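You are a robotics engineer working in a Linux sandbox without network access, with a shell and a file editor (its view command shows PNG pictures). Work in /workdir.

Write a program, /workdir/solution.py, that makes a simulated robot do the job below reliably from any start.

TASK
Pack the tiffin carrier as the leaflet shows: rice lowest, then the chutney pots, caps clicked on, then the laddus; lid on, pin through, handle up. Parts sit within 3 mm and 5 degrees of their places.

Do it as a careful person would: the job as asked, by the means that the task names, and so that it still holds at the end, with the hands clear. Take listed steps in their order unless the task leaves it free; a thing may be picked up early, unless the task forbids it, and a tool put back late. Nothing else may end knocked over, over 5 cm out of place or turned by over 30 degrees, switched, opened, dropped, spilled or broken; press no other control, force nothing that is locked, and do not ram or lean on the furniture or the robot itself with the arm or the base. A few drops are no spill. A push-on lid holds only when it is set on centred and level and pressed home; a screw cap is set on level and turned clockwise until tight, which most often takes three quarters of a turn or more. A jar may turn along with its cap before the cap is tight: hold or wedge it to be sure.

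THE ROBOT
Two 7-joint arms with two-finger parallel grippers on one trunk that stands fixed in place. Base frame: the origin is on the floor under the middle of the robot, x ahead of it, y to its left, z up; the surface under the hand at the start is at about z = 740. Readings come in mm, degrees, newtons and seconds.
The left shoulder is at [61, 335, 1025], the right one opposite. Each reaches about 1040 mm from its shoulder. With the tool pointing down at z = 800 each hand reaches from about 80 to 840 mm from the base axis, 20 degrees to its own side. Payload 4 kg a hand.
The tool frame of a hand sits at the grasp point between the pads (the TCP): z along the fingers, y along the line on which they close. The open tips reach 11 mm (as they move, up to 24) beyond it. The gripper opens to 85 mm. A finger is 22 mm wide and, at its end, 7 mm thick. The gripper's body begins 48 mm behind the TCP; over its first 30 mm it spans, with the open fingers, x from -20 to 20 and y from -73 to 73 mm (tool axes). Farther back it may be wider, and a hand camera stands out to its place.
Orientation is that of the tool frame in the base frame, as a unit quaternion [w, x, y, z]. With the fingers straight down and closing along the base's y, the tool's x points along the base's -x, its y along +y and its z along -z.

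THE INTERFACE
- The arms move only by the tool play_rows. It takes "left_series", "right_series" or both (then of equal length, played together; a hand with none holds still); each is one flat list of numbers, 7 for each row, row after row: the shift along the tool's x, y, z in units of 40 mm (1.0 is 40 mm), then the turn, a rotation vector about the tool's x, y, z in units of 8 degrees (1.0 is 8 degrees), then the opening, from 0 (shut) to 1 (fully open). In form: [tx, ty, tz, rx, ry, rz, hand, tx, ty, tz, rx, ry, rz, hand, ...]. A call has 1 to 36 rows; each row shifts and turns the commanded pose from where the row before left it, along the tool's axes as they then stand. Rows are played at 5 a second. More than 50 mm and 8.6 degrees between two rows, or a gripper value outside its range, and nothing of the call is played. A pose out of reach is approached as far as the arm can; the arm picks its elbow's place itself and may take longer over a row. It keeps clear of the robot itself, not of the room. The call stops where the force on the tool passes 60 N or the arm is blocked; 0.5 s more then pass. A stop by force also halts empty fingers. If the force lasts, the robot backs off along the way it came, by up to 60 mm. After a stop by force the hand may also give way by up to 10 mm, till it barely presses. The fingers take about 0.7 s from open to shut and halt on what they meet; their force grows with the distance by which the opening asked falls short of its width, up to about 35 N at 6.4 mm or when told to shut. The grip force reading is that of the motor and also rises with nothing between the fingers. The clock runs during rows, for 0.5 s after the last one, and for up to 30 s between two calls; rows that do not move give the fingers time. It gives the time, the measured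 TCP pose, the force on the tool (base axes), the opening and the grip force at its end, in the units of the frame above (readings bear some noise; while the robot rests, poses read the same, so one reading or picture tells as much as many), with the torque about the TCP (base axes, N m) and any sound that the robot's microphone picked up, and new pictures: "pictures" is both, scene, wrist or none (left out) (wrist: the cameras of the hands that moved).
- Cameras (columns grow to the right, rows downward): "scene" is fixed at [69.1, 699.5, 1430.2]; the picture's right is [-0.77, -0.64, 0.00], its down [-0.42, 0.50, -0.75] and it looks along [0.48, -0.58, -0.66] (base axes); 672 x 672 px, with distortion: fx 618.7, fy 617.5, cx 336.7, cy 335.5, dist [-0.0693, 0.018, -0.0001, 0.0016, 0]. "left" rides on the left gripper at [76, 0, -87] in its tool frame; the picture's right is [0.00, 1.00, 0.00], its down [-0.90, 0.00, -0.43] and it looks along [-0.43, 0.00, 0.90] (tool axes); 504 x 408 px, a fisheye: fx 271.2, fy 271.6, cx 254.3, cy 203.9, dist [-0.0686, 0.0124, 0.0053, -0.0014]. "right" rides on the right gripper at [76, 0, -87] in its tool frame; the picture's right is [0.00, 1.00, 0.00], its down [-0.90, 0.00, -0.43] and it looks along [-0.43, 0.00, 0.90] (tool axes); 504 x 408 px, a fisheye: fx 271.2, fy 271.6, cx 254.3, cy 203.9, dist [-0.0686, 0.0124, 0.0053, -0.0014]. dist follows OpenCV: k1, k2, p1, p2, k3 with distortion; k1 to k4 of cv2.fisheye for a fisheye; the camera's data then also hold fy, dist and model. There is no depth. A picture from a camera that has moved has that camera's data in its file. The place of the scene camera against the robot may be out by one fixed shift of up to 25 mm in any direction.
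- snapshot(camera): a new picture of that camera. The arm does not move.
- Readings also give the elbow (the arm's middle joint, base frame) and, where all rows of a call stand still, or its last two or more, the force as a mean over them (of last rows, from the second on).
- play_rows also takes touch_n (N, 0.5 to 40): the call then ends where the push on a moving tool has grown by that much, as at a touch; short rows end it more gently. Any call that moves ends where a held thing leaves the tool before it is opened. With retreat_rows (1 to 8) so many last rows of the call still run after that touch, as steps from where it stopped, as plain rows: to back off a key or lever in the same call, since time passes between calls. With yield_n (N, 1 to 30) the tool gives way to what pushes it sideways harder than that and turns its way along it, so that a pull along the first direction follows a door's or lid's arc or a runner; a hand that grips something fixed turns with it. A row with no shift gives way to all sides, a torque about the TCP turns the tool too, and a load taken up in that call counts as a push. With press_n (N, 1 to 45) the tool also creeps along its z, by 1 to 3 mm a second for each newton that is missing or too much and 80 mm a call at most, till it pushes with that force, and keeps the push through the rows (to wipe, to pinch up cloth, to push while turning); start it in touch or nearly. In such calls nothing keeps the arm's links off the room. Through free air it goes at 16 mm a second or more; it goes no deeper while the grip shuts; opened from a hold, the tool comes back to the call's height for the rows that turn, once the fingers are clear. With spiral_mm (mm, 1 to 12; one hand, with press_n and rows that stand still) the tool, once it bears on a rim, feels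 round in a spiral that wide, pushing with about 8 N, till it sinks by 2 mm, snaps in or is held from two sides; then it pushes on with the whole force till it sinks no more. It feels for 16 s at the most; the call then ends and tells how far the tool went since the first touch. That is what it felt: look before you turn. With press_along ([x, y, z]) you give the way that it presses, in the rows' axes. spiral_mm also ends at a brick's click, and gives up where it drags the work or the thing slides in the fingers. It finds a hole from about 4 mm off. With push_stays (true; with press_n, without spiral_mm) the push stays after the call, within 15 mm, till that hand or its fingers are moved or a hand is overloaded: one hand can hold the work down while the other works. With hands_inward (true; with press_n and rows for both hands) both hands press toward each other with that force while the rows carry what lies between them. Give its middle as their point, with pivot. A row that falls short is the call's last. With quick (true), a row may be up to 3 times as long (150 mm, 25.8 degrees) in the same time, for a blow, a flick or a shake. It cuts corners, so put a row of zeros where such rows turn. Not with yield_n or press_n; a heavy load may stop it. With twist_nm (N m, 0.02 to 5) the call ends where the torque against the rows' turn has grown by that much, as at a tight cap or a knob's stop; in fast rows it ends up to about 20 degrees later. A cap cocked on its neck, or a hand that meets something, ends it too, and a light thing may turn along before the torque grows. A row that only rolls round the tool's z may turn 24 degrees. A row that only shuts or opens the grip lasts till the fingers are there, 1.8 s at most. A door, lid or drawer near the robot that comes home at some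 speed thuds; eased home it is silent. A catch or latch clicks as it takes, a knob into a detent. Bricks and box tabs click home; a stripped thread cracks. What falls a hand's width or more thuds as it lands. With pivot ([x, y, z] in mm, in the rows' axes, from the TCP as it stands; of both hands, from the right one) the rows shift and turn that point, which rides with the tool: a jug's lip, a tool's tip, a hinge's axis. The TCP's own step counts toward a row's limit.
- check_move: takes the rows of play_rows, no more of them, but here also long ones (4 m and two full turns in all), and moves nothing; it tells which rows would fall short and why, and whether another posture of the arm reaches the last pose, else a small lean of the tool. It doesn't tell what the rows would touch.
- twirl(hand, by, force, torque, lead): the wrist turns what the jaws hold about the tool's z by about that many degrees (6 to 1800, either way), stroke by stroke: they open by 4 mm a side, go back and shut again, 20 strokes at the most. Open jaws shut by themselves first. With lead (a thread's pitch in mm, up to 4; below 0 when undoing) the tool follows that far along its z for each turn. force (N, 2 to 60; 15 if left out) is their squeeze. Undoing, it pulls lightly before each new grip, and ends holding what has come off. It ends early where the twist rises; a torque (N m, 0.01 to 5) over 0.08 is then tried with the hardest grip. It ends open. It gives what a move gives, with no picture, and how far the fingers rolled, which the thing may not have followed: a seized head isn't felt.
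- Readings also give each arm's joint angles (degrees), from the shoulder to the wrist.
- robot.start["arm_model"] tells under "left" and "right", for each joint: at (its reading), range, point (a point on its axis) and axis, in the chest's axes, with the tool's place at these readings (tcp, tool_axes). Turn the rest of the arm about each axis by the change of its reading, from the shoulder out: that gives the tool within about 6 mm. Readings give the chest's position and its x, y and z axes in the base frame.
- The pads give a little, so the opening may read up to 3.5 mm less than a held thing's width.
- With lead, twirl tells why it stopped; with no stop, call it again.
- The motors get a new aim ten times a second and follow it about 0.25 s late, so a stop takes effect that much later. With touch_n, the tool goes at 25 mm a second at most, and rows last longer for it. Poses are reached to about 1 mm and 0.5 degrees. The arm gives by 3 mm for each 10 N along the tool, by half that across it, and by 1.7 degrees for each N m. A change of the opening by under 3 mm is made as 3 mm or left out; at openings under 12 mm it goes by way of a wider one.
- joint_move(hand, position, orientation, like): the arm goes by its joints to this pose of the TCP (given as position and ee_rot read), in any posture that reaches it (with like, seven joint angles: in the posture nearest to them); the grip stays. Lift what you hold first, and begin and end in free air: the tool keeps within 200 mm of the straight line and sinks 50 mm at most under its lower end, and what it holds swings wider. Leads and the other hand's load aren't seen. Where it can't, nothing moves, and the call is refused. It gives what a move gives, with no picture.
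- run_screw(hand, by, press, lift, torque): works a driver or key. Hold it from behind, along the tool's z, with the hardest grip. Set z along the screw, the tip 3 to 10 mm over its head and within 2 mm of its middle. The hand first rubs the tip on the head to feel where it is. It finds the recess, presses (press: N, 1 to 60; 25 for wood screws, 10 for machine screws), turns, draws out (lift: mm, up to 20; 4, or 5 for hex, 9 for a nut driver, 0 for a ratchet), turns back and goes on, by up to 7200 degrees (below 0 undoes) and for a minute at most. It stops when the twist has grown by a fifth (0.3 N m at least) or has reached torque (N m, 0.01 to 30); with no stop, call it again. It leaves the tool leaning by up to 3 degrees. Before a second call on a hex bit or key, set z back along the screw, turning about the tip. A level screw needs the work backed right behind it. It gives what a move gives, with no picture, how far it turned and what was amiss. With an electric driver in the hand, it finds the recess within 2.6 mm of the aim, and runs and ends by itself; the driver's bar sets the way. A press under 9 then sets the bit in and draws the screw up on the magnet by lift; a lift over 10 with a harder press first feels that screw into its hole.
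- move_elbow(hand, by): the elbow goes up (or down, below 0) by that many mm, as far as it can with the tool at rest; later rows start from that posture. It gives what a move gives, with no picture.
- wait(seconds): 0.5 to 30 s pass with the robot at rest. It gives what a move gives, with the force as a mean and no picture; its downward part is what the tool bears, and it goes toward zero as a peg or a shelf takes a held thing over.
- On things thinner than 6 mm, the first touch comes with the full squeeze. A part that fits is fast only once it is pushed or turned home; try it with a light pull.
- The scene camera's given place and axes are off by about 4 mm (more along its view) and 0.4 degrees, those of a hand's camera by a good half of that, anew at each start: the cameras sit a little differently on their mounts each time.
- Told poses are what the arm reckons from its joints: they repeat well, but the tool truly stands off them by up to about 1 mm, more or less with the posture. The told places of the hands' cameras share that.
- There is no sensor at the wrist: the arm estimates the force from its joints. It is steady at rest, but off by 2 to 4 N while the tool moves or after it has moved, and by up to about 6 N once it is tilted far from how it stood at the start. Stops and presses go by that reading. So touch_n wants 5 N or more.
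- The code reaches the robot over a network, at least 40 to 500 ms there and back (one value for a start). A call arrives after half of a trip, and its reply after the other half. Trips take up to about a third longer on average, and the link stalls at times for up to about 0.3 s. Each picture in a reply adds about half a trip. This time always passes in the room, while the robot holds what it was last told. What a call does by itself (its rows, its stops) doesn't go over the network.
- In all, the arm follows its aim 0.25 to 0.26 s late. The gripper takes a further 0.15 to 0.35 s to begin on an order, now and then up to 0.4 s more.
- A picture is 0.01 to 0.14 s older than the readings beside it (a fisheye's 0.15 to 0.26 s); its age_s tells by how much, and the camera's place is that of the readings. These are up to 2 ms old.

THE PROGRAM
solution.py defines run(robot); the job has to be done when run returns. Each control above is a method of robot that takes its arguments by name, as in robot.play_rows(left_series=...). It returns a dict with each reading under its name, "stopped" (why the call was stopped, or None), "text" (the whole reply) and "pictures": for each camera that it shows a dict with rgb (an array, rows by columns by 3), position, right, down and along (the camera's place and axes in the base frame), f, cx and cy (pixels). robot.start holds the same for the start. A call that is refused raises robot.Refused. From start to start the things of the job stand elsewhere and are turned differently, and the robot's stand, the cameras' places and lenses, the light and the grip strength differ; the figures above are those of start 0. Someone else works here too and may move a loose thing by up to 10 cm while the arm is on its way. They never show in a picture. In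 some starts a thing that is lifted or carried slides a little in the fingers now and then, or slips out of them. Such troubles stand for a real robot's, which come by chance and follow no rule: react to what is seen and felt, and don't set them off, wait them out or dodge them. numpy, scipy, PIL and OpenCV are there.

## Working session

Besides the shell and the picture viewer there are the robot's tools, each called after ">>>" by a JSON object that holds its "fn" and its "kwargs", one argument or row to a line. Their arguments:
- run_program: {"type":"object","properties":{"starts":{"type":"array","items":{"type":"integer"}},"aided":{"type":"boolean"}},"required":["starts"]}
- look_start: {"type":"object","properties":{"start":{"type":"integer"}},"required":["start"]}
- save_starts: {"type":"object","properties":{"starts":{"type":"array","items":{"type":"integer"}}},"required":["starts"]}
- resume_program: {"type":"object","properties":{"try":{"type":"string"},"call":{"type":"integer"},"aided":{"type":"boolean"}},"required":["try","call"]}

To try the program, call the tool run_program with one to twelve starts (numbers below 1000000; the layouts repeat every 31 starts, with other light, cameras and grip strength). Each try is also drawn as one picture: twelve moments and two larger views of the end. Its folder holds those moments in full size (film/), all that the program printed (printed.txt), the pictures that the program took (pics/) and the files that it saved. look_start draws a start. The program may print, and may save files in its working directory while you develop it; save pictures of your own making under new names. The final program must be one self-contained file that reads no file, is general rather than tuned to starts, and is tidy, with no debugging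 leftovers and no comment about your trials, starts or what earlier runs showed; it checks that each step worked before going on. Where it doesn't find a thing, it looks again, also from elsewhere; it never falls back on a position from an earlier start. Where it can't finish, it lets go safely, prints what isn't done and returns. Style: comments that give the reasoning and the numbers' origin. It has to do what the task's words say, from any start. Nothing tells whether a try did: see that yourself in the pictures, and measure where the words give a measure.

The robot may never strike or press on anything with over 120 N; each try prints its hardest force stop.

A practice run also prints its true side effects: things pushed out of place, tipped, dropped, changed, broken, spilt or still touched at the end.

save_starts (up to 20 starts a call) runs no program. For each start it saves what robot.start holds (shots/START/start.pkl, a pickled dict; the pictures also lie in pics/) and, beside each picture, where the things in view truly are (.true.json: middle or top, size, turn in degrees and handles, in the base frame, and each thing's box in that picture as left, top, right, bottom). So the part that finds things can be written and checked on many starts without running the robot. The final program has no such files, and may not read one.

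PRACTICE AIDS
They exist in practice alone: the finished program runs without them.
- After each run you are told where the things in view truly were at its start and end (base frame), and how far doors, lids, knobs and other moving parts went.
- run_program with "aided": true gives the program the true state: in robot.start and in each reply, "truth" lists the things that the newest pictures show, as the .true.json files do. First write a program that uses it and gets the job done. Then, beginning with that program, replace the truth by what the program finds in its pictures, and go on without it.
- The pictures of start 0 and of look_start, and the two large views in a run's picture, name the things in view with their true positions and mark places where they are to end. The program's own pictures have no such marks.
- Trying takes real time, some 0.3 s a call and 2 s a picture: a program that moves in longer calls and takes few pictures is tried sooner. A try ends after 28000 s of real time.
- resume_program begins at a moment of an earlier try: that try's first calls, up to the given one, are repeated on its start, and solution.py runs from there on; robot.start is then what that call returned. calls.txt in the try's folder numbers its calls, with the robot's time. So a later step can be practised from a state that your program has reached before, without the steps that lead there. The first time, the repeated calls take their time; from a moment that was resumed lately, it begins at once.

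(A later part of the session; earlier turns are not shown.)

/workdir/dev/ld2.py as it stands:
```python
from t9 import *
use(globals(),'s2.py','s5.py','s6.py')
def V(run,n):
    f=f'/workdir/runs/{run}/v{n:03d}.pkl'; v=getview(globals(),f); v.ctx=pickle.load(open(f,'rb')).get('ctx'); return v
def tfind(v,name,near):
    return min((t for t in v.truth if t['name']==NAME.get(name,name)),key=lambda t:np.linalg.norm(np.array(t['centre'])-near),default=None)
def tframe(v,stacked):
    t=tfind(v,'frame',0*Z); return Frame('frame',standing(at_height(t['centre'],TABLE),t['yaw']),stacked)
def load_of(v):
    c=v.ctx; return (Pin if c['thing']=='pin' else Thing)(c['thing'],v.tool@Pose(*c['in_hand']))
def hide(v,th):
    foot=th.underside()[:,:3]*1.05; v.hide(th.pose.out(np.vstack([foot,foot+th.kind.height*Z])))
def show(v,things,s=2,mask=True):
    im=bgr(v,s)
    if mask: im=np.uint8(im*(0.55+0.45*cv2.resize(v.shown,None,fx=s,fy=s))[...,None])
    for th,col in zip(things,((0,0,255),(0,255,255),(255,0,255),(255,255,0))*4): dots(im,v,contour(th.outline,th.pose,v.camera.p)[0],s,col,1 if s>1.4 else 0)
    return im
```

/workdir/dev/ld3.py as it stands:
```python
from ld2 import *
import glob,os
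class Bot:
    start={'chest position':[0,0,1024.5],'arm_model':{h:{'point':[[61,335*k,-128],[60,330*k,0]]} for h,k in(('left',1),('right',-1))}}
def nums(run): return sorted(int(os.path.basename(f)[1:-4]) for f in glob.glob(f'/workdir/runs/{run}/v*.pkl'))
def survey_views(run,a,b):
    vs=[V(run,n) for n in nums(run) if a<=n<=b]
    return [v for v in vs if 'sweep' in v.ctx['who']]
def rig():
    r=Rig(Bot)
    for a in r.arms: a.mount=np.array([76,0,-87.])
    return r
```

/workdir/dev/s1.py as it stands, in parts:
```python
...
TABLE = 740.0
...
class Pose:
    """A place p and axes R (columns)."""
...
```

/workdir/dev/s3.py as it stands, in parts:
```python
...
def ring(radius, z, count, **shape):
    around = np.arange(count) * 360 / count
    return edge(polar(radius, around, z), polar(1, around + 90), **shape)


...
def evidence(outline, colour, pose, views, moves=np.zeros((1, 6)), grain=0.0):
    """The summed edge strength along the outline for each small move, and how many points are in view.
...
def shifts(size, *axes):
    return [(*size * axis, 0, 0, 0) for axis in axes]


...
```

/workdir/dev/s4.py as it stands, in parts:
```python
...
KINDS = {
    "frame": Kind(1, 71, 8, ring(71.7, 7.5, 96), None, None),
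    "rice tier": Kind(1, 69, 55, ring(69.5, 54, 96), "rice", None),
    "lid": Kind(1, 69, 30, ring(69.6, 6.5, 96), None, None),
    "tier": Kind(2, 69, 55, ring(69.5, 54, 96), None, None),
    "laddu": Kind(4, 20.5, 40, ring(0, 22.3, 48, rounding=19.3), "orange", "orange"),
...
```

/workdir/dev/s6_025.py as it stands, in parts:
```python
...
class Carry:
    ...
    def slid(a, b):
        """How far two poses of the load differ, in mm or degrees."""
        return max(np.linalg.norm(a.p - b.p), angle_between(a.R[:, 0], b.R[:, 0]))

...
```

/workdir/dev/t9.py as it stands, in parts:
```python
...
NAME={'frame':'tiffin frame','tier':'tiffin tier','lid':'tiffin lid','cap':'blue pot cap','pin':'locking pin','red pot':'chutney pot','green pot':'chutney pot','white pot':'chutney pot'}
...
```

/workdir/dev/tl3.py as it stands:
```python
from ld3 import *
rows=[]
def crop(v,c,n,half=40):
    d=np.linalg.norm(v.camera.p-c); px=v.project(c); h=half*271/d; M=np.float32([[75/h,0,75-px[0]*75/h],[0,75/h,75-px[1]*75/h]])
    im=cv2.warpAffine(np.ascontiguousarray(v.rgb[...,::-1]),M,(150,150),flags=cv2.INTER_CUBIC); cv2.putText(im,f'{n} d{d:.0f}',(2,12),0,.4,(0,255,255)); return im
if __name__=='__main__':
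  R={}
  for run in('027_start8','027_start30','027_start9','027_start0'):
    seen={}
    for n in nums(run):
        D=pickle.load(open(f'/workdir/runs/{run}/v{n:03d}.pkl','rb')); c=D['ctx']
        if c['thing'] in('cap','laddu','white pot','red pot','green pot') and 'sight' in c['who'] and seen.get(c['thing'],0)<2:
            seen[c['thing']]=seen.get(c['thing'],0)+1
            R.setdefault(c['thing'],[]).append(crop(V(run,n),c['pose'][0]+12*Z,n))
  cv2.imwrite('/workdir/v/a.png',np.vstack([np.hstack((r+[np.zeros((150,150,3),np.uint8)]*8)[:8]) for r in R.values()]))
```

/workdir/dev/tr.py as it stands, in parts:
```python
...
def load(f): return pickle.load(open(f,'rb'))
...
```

View /workdir/v/a.png

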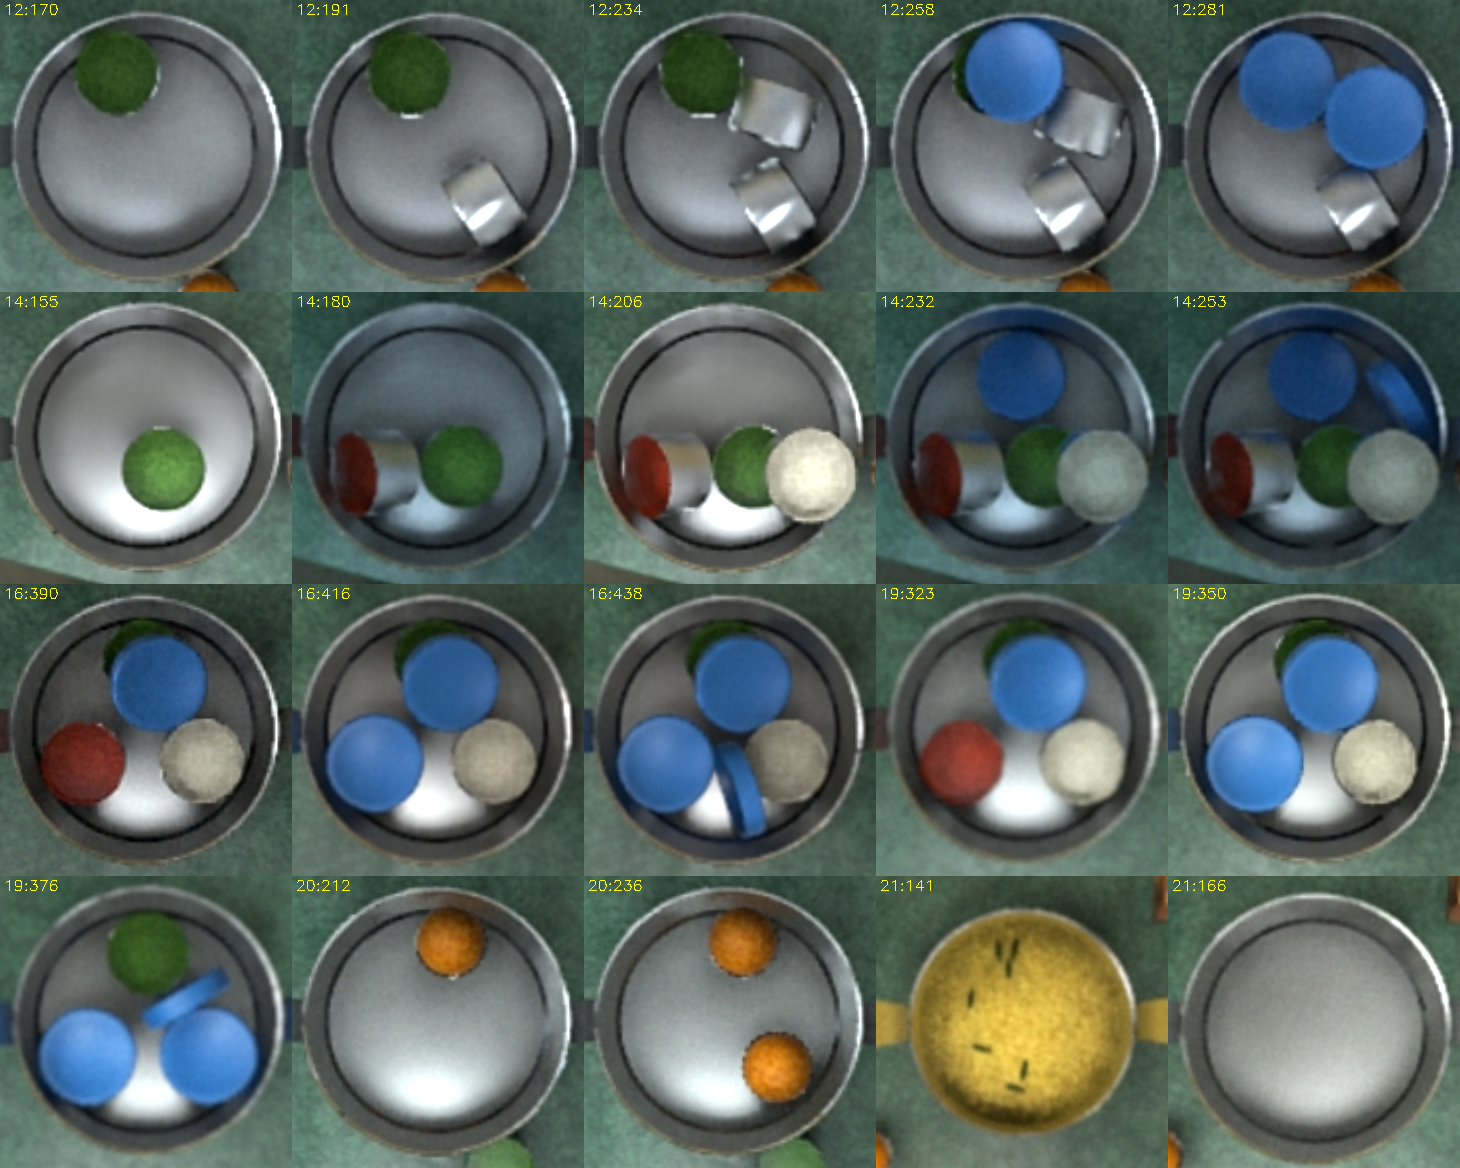

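```bash
cd /workdir/dev; cat > t32.py <<'E'
from ld3 import *
import sys
rows=[]
for run in sorted(os.path.basename(d) for d in glob.glob('/workdir/runs/03[13]_*')):
    first=None
    for n in nums(run):
        d=pickle.load(open(f'/workdir/runs/{run}/v{n:03d}.pkl','rb')); c=d['ctx']
        if not c or c.get('thing') in(None,'pin','frame'): continue
        who=c['who']
        if 'close' in who[-2:]: first=(n,d); continue
        if c['in_hand'] is None or first is None or not d['truth']: continue
        name=c['thing']
        def true_z(d,near):
            t=min((t for t in d['truth'] if t['name']==NAME.get(name,name)),key=lambda t:np.linalg.norm(np.array(t['centre'])-near),default=None)
            return t and (np.array(t['centre'])-d['p'],t['tilt'])
        a,b=true_z(first[1],first[1]['p']),true_z(d,d['p'])
        if a and b and np.linalg.norm(b[0])<120: rows.append((run,first[0],n,name,b[0][2]-a[0][2],b[1]-a[1],d['p'][2]-TABLE,c['in_hand']))
pickle.dump(rows,open('hand_rows.pkl','wb'))
print(len(rows))
for r in rows:
    if abs(r[4])>2.2 or abs(r[5])>2: print(r[0],r[1],r[2],r[3],f'{r[4]:.1f} tilt{r[5]} h{r[6]:.0f}')
E
python t32.py; cd ../runs; grep -h "look load" 03[13]_*/dev.txt | python3 -c "
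import sys,re
for l in sys.stdin:
    m=re.search(r'e\[(.*?)\].*slid([\d.]+)',l)
    if m and abs(float(m[1].split()[2]))>2.2 and 'head' not in l: print(l.strip()[:80])
"
```

```text
461
031_start15 400 421 cap 1.2 tilt6 h280
031_start15 400 424 cap 1.2 tilt6 h131
031_start18 898 901 lid -6.7 tilt1 h280
031_start18 898 905 lid -7.3 tilt0 h83
033_start0 141 147 tier 0.0 tilt3 h129
033_start0 163 167 green pot 5.0 tilt0 h279
033_start0 163 170 green pot 5.5 tilt0 h115
033_start1 140 144 green pot 5.6 tilt1 h280
033_start1 140 147 green pot 6.2 tilt1 h115
033_start1 594 597 lid -9.2 tilt1 h280
033_start1 594 599 lid -9.4 tilt0 h282
033_start1 594 603 lid -9.4 tilt0 h84
033_start2 516 546 cap -3.9 tilt2 h280
033_start2 516 549 cap -3.4 tilt2 h134
033_start2 585 588 tier -3.9 tilt1 h282
033_start2 585 591 tier -4.6 tilt1 h185
033_start3 279 283 cap -1.2 tilt4 h279
033_start3 279 286 cap -1.0 tilt4 h130
033_start5 82 89 rice tier -2.9 tilt1 h87
033_start5 193 200 white pot 3.0 tilt2 h118
033_start7 111 115 tier -2.4 tilt1 h283
#177   look load e[ 0.   0.6 -3.5] tilt1 w3.7 slid3.1
#181   look load e[ 0.3 -0.5 -4.2] tilt1 w3.7 slid3.1
#404   look load e[-1.  -1.  12.2] w52.7 slid11.9
#87   look load e[ 0.   0.8 -3.8] tilt1 w3.6 slid4.2
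#91   look load e[ 0.6  1.1 -3.2] tilt1 w3.6 slid4.2
#153   look load e[-0.4  0.7 12.9] tilt1 w45.6 slid13.5
#157   look load e[-0.7 -1.6 13.2] w45.6 slid13.5
#161   look load e[-1.1 -0.8 13.5] tilt1 w45.6 slid13.5
#340   look load e[0.7 0.  6.4] tilt1 w52.8 slid7.6
#406   look load e[0.4 0.7 5.9] tilt1 w52.1 slid6.5
#415   look load e[0.6 0.6 4.6] tilt1 w52.1 slid5.9
#421   look load e[ 0.5  0.7 -3.2] tilt6 w52.1 slid1.7
#424   look load e[ 0.1 -0.  -3.2] tilt6 w52.1 slid1.7
#574   look load e[ 0.3 -0.2 -3.1] w40.1 slid2.5
#577   look load e[ 0.1  0.1 -3.8] tilt1 w40.1 slid2.5
#395   look load e[ 0.4 -0.5 -2.7] w40.3 slid2.5
#433   look load e[-0.1 -0.3 -3.5] tilt1 w40.3 slid3.0
#436   look load e[-0.4 -0.5 -3.9] tilt1 w40.3 slid3.0
#86   look load e[ 0.3  0.1 -2.7] w4.0 slid3.4
#90   look load e[ 0.2  0.9 -3.1] tilt1 w4.0 slid3.4
#353   look load e[-0.3  0.6 -3.1] w39.1 slid2.7
#91   look load e[ 0.1 -0.1 -2.5] tilt1 w4.1 slid2.8
#403   look load e[ 0.3 -0.  -3.2] tilt1 w40.5 slid2.9
#406   look load e[ 0.3  0.  -2.5] w40.5 slid2.9
#109   look load e[ 0.6 -0.2 -2.6] tilt1 w3.2 slid3.7
#113   look load e[ 0.5  0.1 -2.3] tilt1 w3.2 slid3.7
#336   look load e[-0.4  0.5 10.8] w52.8 slid10.2
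#81   look load e[-0.3 -0.1 -3.5] tilt1 w3.2 slid3.8
#85   look load e[-0.1 -1.1 -3. ] tilt1 w3.2 slid3.8
#205   look load e[-0.9 -0.7 -2.9] w52.8 slid2.5
#294   look load e[-0.6 -0.7 12.9] w52.8 slid12.1
#360   look load e[-0.3 -1.2 10.8] w52.8 slid11.0
#427   look load e[-0.4 -1.3  4. ] tilt1 w52.8 slid5.1
#436   look load e[-1.1 -0.6  3.4] tilt1 w52.8 slid4.4
#442   look load e[-0.  -0.5 -2.5] w52.8 slid1.4
#445   look load e[-0.7 -0.6  5.5] tilt1 w52.8 slid6.3
#454   look load e[-0.7 -1.   5.4] tilt1 w52.4 slid6.8
#522   look load e[-0.6 -0.1  6.5] w52.1 slid6.3
#531   look load e[-0.2 -0.1  4.4] tilt1 w52.1 slid4.7
#540   look load e[-0.3 -0.5  4. ] tilt2 w52.1 slid4.2
#615   look load e[-0.7 -1.2 -3. ] w40.5 slid2.8
#82   look load e[ 0.1  1.5 -2.9] tilt1 w4.0 slid3.8
#86   look load e[ 0.   1.8 -2.3] tilt1 w4.0 slid3.8
#85   look load e[ 0.3  0.7 -2.4] tilt1 w3.6 slid4.3
#200   look load e[-0.6 -0.8  2.3] tilt2 w44.5 slid5.0
#308   look load e[0.4 0.6 9.4] w52.4 slid9.1
#401   look load e[-0.7 -0.7  3.2] tilt1 w4.0 slid3.2
#404   look load e[-0.5 -0.2  2.6] tilt1 w4.0 slid3.2
#411   look load e[-0.5 -1.1  2.3] tilt1 w4.0 slid3.2
#414   look load e[-1.  -0.8  2.6] tilt1 w4.0 slid3.2
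#420   look load e[-0.3 -0.6  2.4] tilt1 w4.0 slid3.2
#423   look load e[-0.1 -0.4  2.7] tilt1 w4.0 slid3.2
#429   look load e[-0.4 -0.2  3. ] tilt1 w4.0 slid3.2
#432   look load e[-0.4 -0.8  2.7] tilt1 w4.0 slid3.2
#439   look load e[-1.2 -0.   2.6] tilt1 w4.0 slid3.2
#551   look load e[ 0.8  1.  -4.8] w40.3 slid3.5
#89   look load e[-0.   0.1 -2.5] tilt1 w4.1 slid3.6
#93   look load e[ 0.2  0.1 -2.9] tilt1 w4.1 slid3.6
#297   look load e[0.6 0.3 7.7] w53.2 slid6.9
#306   look load e[-0.1 -0.2  9.5] w53.2 slid8.6
```

```bash
cd /workdir/dev; cat > t33.py <<'E'
from ld3 import *
rows=pickle.load(open('hand_rows.pkl','rb'))
D=np.arange(-20,20.1,.5); moves=np.array(shifts(1,*np.outer(D,Z)))
out=[]; cache={}
def prof(v,name,pose):
    k=KINDS[name]; r={}
    ols={'rim':k.outline}
    if name.endswith('pot'): ols['in']=ring(21,20,48)
    for on,ol in ols.items():
        for b in {k.border,None}:
            t,c=evidence(ol,b,pose,[v],moves); r[on,bool(b)]=t/max(c,1)
    return r
for run,n0,n,name,dz,dt,h,ih in rows:
    if (run,n0) not in cache:
        v0=V(run,n0); n1=min(r[2] for r in rows if r[:2]==(run,n0)); ih0=Pose(*next(r[7] for r in rows if r[0]==run and r[2]==n1))
        cache={(run,n0):(prof(v0,name,v0.tool@ih0),ih0)}
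    p0,ih0=cache[run,n0]; v=V(run,n)
    out.append((run,n0,n,name,dz,h,p0,prof(v,name,v.tool@ih0)))
pickle.dump(out,open('hand_prof.pkl','wb'))
E
time python t33.py; cat > t34.py <<'E'
import pickle,numpy as np
import cv2
out=pickle.load(open('hand_prof.pkl','rb'))
sel=[('033_start1',336),('033_start2',294),('033_start2',427),('033_start5',401),('033_start5',551),('033_start5',85),('031_start13',153),('031_start15',574),('033_start0',167),('033_start1',597),('033_start2',546),('033_start2',588),('033_start5',200),('031_start10',177),('033_start2',205),('033_start7',297)]
ims=[]
for r in out:
    if (r[0],r[2]) in sel or (r[2]==153 and 'white' in r[3]) or (r[2]==153 and 'pot' in r[3]):
        im=np.full((200,330,3),255,np.uint8)
        for p,th in((r[6],1),(r[7],2)):
            for (on,b),y in p.items():
                col={('rim',True):(255,0,0),('rim',False):(0,0,255),('in',False):(0,160,0),('in',True):(200,200,0)}[on,b]
                cv2.polylines(im,[np.int32(np.c_[np.arange(81)*4,160-y*200])],False,col,th)
        cv2.line(im,(160,0),(160,200),(0,0,0)); cv2.putText(im,f'{r[0][9:]}:{r[2]} {r[3]} {r[4]:.1f} h{r[5]:.0f}',(3,14),0,.5,(0,0,0)); ims.append(im)
ims+=[ims[0]*0]*(-len(ims)%4)
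cv2.imwrite('/workdir/v/a.png',np.vstack([np.hstack(ims[i:i+4]) for i in range(0,len(ims),4)]))
E
python t34.py
```

```text
real	0m19.067s
user	0m18.672s
sys	0m0.467s
```

View /workdir/v/a.png

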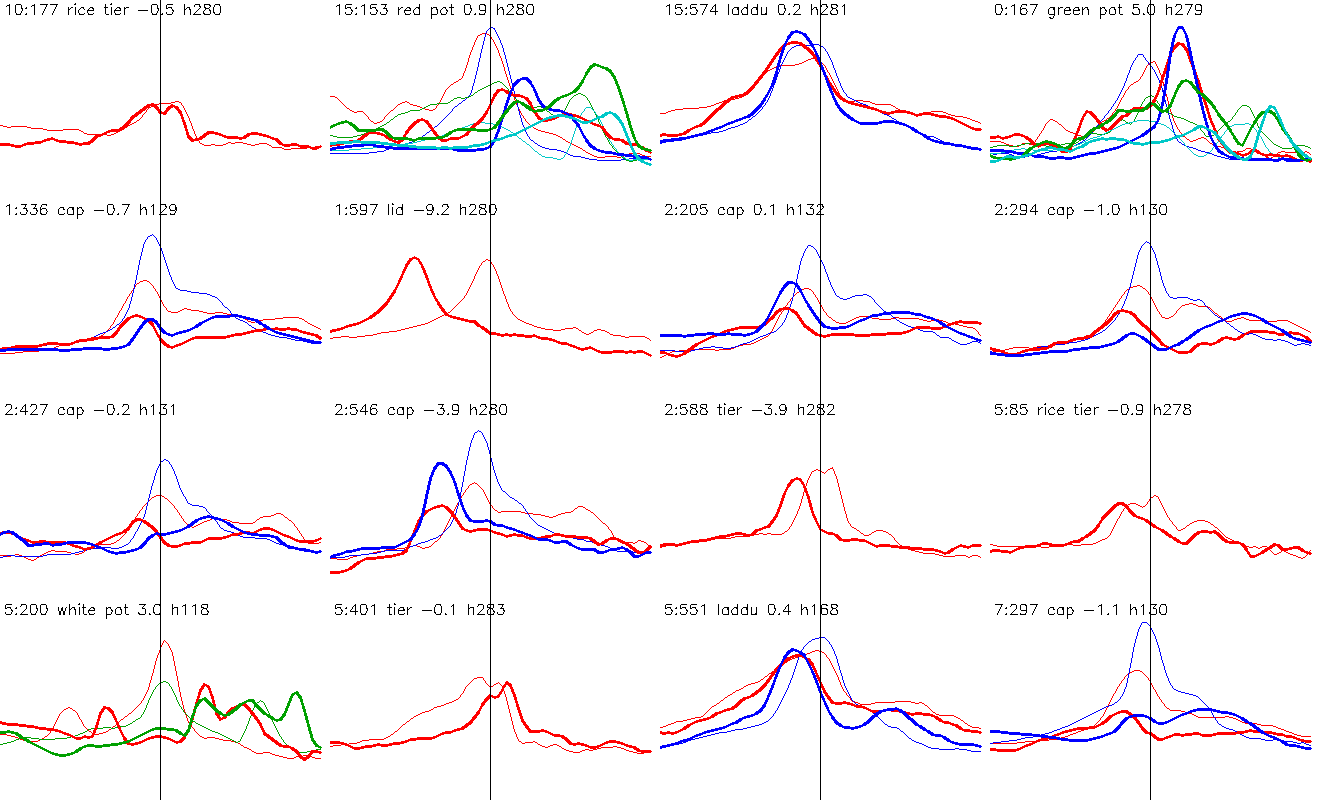

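```bash
cd /workdir/dev; cat > t35.py <<'E'
import pickle,numpy as np
from scipy.ndimage import gaussian_filter1d as G
out=pickle.load(open('hand_prof.pkl','rb'))
D=np.arange(-20,20.1,.5)
def pick(p,name,mode):
    if mode=='old':
        if name.endswith('pot'): return (p['rim',False]+p['in',False])/2
        return p.get(('rim',True),p['rim',False])
    if mode=='any': return p['rim',False]
    if mode=='both': return (p['rim',False]+p.get(('rim',True),p['rim',False]))/2
    if mode=='col': return p.get(('rim',True),p['rim',False])
def est(r,mode,blur,gain,floor):
    a,b=(G(pick(p,r[3],mode),blur/.5+1e-3) for p in r[6:8])
    i0=32+np.argmax(a[32:49]); i=np.argmax(b)
    near=b[max(i0-2,0):i0+3].max()
    if b[i]<floor*a[i0] or near>gain*b[i]: return 0.
    return D[i]-D[i0]
res=[]
for mode in('old','any','both','col'):
  for blur in(0,1):
    for gain in(.5,.6,.7,.8):
      for floor in(0,.5,.6):
        e=np.array([est(r,mode,blur,gain,floor)-r[4] for r in out])
        t=np.array([r[4] for r in out])
        res.append(((np.abs(e)>2.5).sum(),(np.abs(e)>4).sum(),((np.abs(e)>2.5)&(np.abs(t)<2.2)).sum(),mode,blur,gain,floor))
for r in sorted(res)[:14]: print(r)
for cfg in [sorted(res)[0][3:],('both',1,.7,.5),('any',1,.7,.5)]:
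  print(cfg)
  for r in out:
    e=est(r,*cfg)
    if abs(e-r[4])>2.5: print('  ',r[0],r[2],r[3],f'{r[4]:.1f} est {e} h{r[5]:.0f}')
E
python t35.py
```

```text
(np.int64(2), np.int64(0), np.int64(0), 'any', 1, 0.7, 0.6)
(np.int64(2), np.int64(0), np.int64(0), 'both', 0, 0.5, 0)
(np.int64(2), np.int64(0), np.int64(0), 'both', 0, 0.5, 0.5)
(np.int64(2), np.int64(0), np.int64(0), 'both', 0, 0.5, 0.6)
(np.int64(2), np.int64(0), np.int64(0), 'old', 1, 0.7, 0.5)
(np.int64(2), np.int64(0), np.int64(0), 'old', 1, 0.7, 0.6)
(np.int64(3), np.int64(0), np.int64(1), 'any', 1, 0.7, 0)
(np.int64(3), np.int64(0), np.int64(1), 'any', 1, 0.7, 0.5)
(np.int64(3), np.int64(0), np.int64(1), 'both', 0, 0.6, 0.5)
(np.int64(3), np.int64(0), np.int64(1), 'both', 0, 0.6, 0.6)
(np.int64(3), np.int64(0), np.int64(1), 'both', 1, 0.6, 0.5)
(np.int64(3), np.int64(0), np.int64(1), 'both', 1, 0.6, 0.6)
(np.int64(3), np.int64(0), np.int64(1), 'both', 1, 0.7, 0.5)
(np.int64(3), np.int64(0), np.int64(1), 'both', 1, 0.7, 0.6)
('any', 1, 0.7, 0.6)
   033_start2 549 cap -3.4 est 0.0 h134
   033_start5 89 rice tier -2.9 est -6.0 h87
('both', 1, 0.7, 0.5)
   031_start15 161 red pot 0.3 est 4.0 h57
   033_start2 549 cap -3.4 est 0.0 h134
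   033_start5 89 rice tier -2.9 est -6.0 h87
('any', 1, 0.7, 0.5)
   033_start2 436 cap -0.3 est -3.0 h132
   033_start2 549 cap -3.4 est 0.0 h134
   033_start5 89 rice tier -2.9 est -6.0 h87
```

```bash
cd /workdir/dev; cat tl9.py; cat e17.py | head -60; sed -n 1,25p t9.py | cut -c1-200; cat ed.py
```

```text
from tl3 import *
def groups(run):
    G=[]; last=None
    for n in nums(run):
        D=pickle.load(open(f'/workdir/runs/{run}/v{n:03d}.pkl','rb'))
        if 'close_views' not in D['ctx']['who'] or 'survey' in D['ctx']['who'] and D['ctx']['done']==0 and n<60: last=None; continue
        p=D['p']+110*D['R'][:,2]
        if last is None or apart(p,last)>6: G.append([])
        G[-1].append(n); last=p
    for g in G:
        vs=[V(run,n) for n in g]; p=at_height(vs[0].tool.out(110*Z),TABLE)
        t=min(tr_things(vs),key=lambda t:apart(t['centre'],p),default=None)
        yield g[-1],vs,p,t
def hollow(th,vs,r,depth):
    tot=cnt=0; top=th.kind.height
    for v in vs:
        ray=th.pose.p+top*Z-v.camera.p; o=ring(r,top-depth,48); o=o[o[:,:2]@unit(ray[:2])>0.6*r]
        t,c=evidence(o,None,th.pose,[v],np.array(shifts(1,*np.outer((-1,-.5,0,.5,1,1.5),Z)))); tot+=t.max(); cnt+=c
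    return tot/max(cnt,1)
def cup(th,vs):
    n=polar(np.cos(.5),np.arange(0,360,10),np.sin(.5)); P=th.pose.p+21*Z+18*n; tot=w=1e-6
    for v in vs:
        k=np.clip((unit(v.camera.p-P)*n).sum(1)-.3,0,1)*v.sample(v.shown,P); tot=tot+k*(v.sample(v.tones,P)[:,1]>-0.5); w=w+k
    m=(tot/w)@n/36; return np.hypot(*m[:2]),heading(-m)
def side(name,p,vs):
    R=[]
    for y in range(0,360,20):
        f=Fallen(name,standing(p,y)); f.fit(vs,shifts(10,X,Y)+turns(12,Z)); R.append(f)
    return max(R,key=lambda f:f.strength)
if __name__=='__main__':
  out=[]
  for run in('028_start1','028_start7','029_start7','029_start9','029_start33','030_start9'):
    for n,vs,p,t in groups(run):
        lab=f"{t['name'][-3:]} t{t.get('tilt')}" if t else '???'; s=f"{lab:9}{run[2:]}:{n} "
        la=Thing('laddu',standing(p)); la.refit(vs,10); ca=Thing('cap',standing(p)); ca.refit(vs,10); po=Thing('white pot',standing(p)); po.refit(vs,10)
        inner=level_grid(p-10,p+10,4,TABLE+20); sh={c:np.mean([v.sample(v.shares[c],inner).mean() for v in vs]) for c in COLOURS}; col=max(sh,key=sh.get)
        s+=f"{col}{sh[col]:.1f} "
        if col=='orange': s+="L%.2f cup %.2f@%.0f"%(la.strength,*cup(la,vs))
        elif col=='blue': f=side('cap',p,vs); s+=f"C{ca.strength:.2f} hol{hollow(ca,vs,25,9.5):.2f} side{f.strength:.2f}@{f.pose.yaw:.0f}"
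        else: f=side('white pot',p,vs); s+=f"P{po.strength:.2f} hol{hollow(po,vs,21,9):.2f} side{f.strength:.2f}@{f.pose.yaw:.0f}"
        out.append(s)
  print('\n'.join(sorted(out)))


def run(robot):
    global strokes
    job=Job(robot)
    for arm in job.arms: arm.park()
    job.survey(); sc=job.scene; real=strokes; arm=job.rig.right
    def tr(p):
        t=min((t for t in job.rig.reading['truth']),key=lambda t:apart(t['centre'],p),default=None); return t and f"{t['name']} d{(t['centre']-p)} tilt{t.get('tilt')} yaw{t.get('yaw')}"
    made=[]
    for name,over in (('laddu',0),('cap',0),('cap',1),('white pot',0),('laddu',0),('red pot',1)):
      try:
        th=min((t for t in sc.loose if t.name==name and type(t) is Thing),key=lambda t:apart(t.pose.p,arm.shoulder))
        job.close_views(arm,th.pose.p); print('upright views',_N[0],name,th.pose.p)
        f=Fallen(name,th.pose,True); f.kind=th.kind; sc.loose[sc.loose.index(th)]=f
        if name=='laddu': strokes=lambda t,h:[real(Fallen('laddu',t.pose),h._replace(tool=standing(0*Z,180)@h.tool))[0][::-1]] and [[standing(0*Z,180)@p for p in real(Fallen('laddu',t.pose),h._replace(tool=standing(0*Z,180)@h.tool))[0][::-1]]]
        else: strokes=lambda t,h:real(t,h)[:1+over]
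        t0=time.time(); way=sc.way_upright(f); print(name,over,'plan',round(time.time()-t0,1),way and way[1].pose.p,way and round(way[1].pose.yaw))
        job.take(way[0]).leave(way[1],True)
        g=Fallen(name,standing(f.pose.p,f.pose.yaw+180),bool(over)); sc.loose[sc.loose.index(f)]=g
        vs=job.close_views(way[0].arm,g.pose.p); p=g.pose.p
        print('  ->',_N[0],len(vs),p,round(g.pose.yaw),tr(p),g.refit(vs,8),round(g.strength,2),g.pose.p-p); made.append(g)
      except Trouble as e:
        print('T',e); job.put_down()
    strokes=real
    job.use(None); [job.sweep(a,SURVEY,0) for a in job.arms[::-1]]
    _w('MADE')
    for g in made:
      try:
        way=sc.way_upright(g); job.take(way[0]).leave(way[1],True)
        th=Thing(g.name,standing(g.pose.p)); sc.loose[sc.loose.index(g)]=th
        vs=job.close_views(way[0].arm,th.pose.p); p=th.pose.p; print('up',_N[0],p,g.name,g.tilt,tr(p),th.refit(vs,8),round(th.strength,2))
      except Trouble as e:
        print('T',g.name,e); job.put_down()
from ld import *
use(globals(),'s1.py','s3.py','s4.py')
import time
np.set_printoptions(precision=1,suppress=True,linewidth=170)
NAME={'frame':'tiffin frame','tier':'tiffin tier','lid':'tiffin lid','cap':'blue pot cap','pin':'locking pin','red pot':'chutney pot','green pot':'chutney pot','white pot':'chutney pot'}
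def tr_things(vs):
    out=[]
    for v in vs[::-1]:
        for t in v.truth or []:
            if not any(o['name']==t['name'] and apart(o['centre'],t['centre'])<5 for o in out): out.append(t)
    return out
def err(th,T):
    c=th.pose.out((91.5,0,0)) if th.name=='pin' else th.pose.p
    t=min((t for t in T if t['name']==NAME.get(th.name,th.name)),key=lambda t:apart(t['centre'],c),default=None)
    if t is None: return 'notruth'
    s=f"{apart(t['centre'],c):.1f}"
    if th.name=='frame': s+=f"/{wrap(th.pose.yaw-t['yaw']):.1f}d"
    if th.name=='pin': s+=f"/{wrap(th.pose.yaw+180-t['yaw']):.1f}d z{th.pose.p[2]-TABLE:.1f},{th.pose.out((195,0,0))[2]-TABLE:.1f} dz{c[2]-t['centre'][2]:.1f}"
    return s
def drawmap(m,things,fix):
    im=np.uint8(np.dstack([m.bare*160]*3)); P=lambda p:(int((p[1]+1150)/3),int(p[0]/3))
    for x,y,z,r in np.vstack([fix]+[t.posts() for t in things]): cv2.circle(im,P((x,y)),int(r/3),(255,int(min(255,z-740)),0),1)
    return np.ascontiguousarray(im[::-1,::-1])
if __name__=='__main__':
  ims=[]
def sub(f,a,b,n=1):
    s=open(f).read(); assert s.count(a)>=1,(f,a); assert n==0 or s.count(a)==n,(f,a,s.count(a)); open(f,'w').write(s.replace(a,b))
def between(f,a,b,new):
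    s=open(f).read(); i=s.index(a); j=s.index(b,i); open(f,'w').write(s[:i]+new+s[j:])
```

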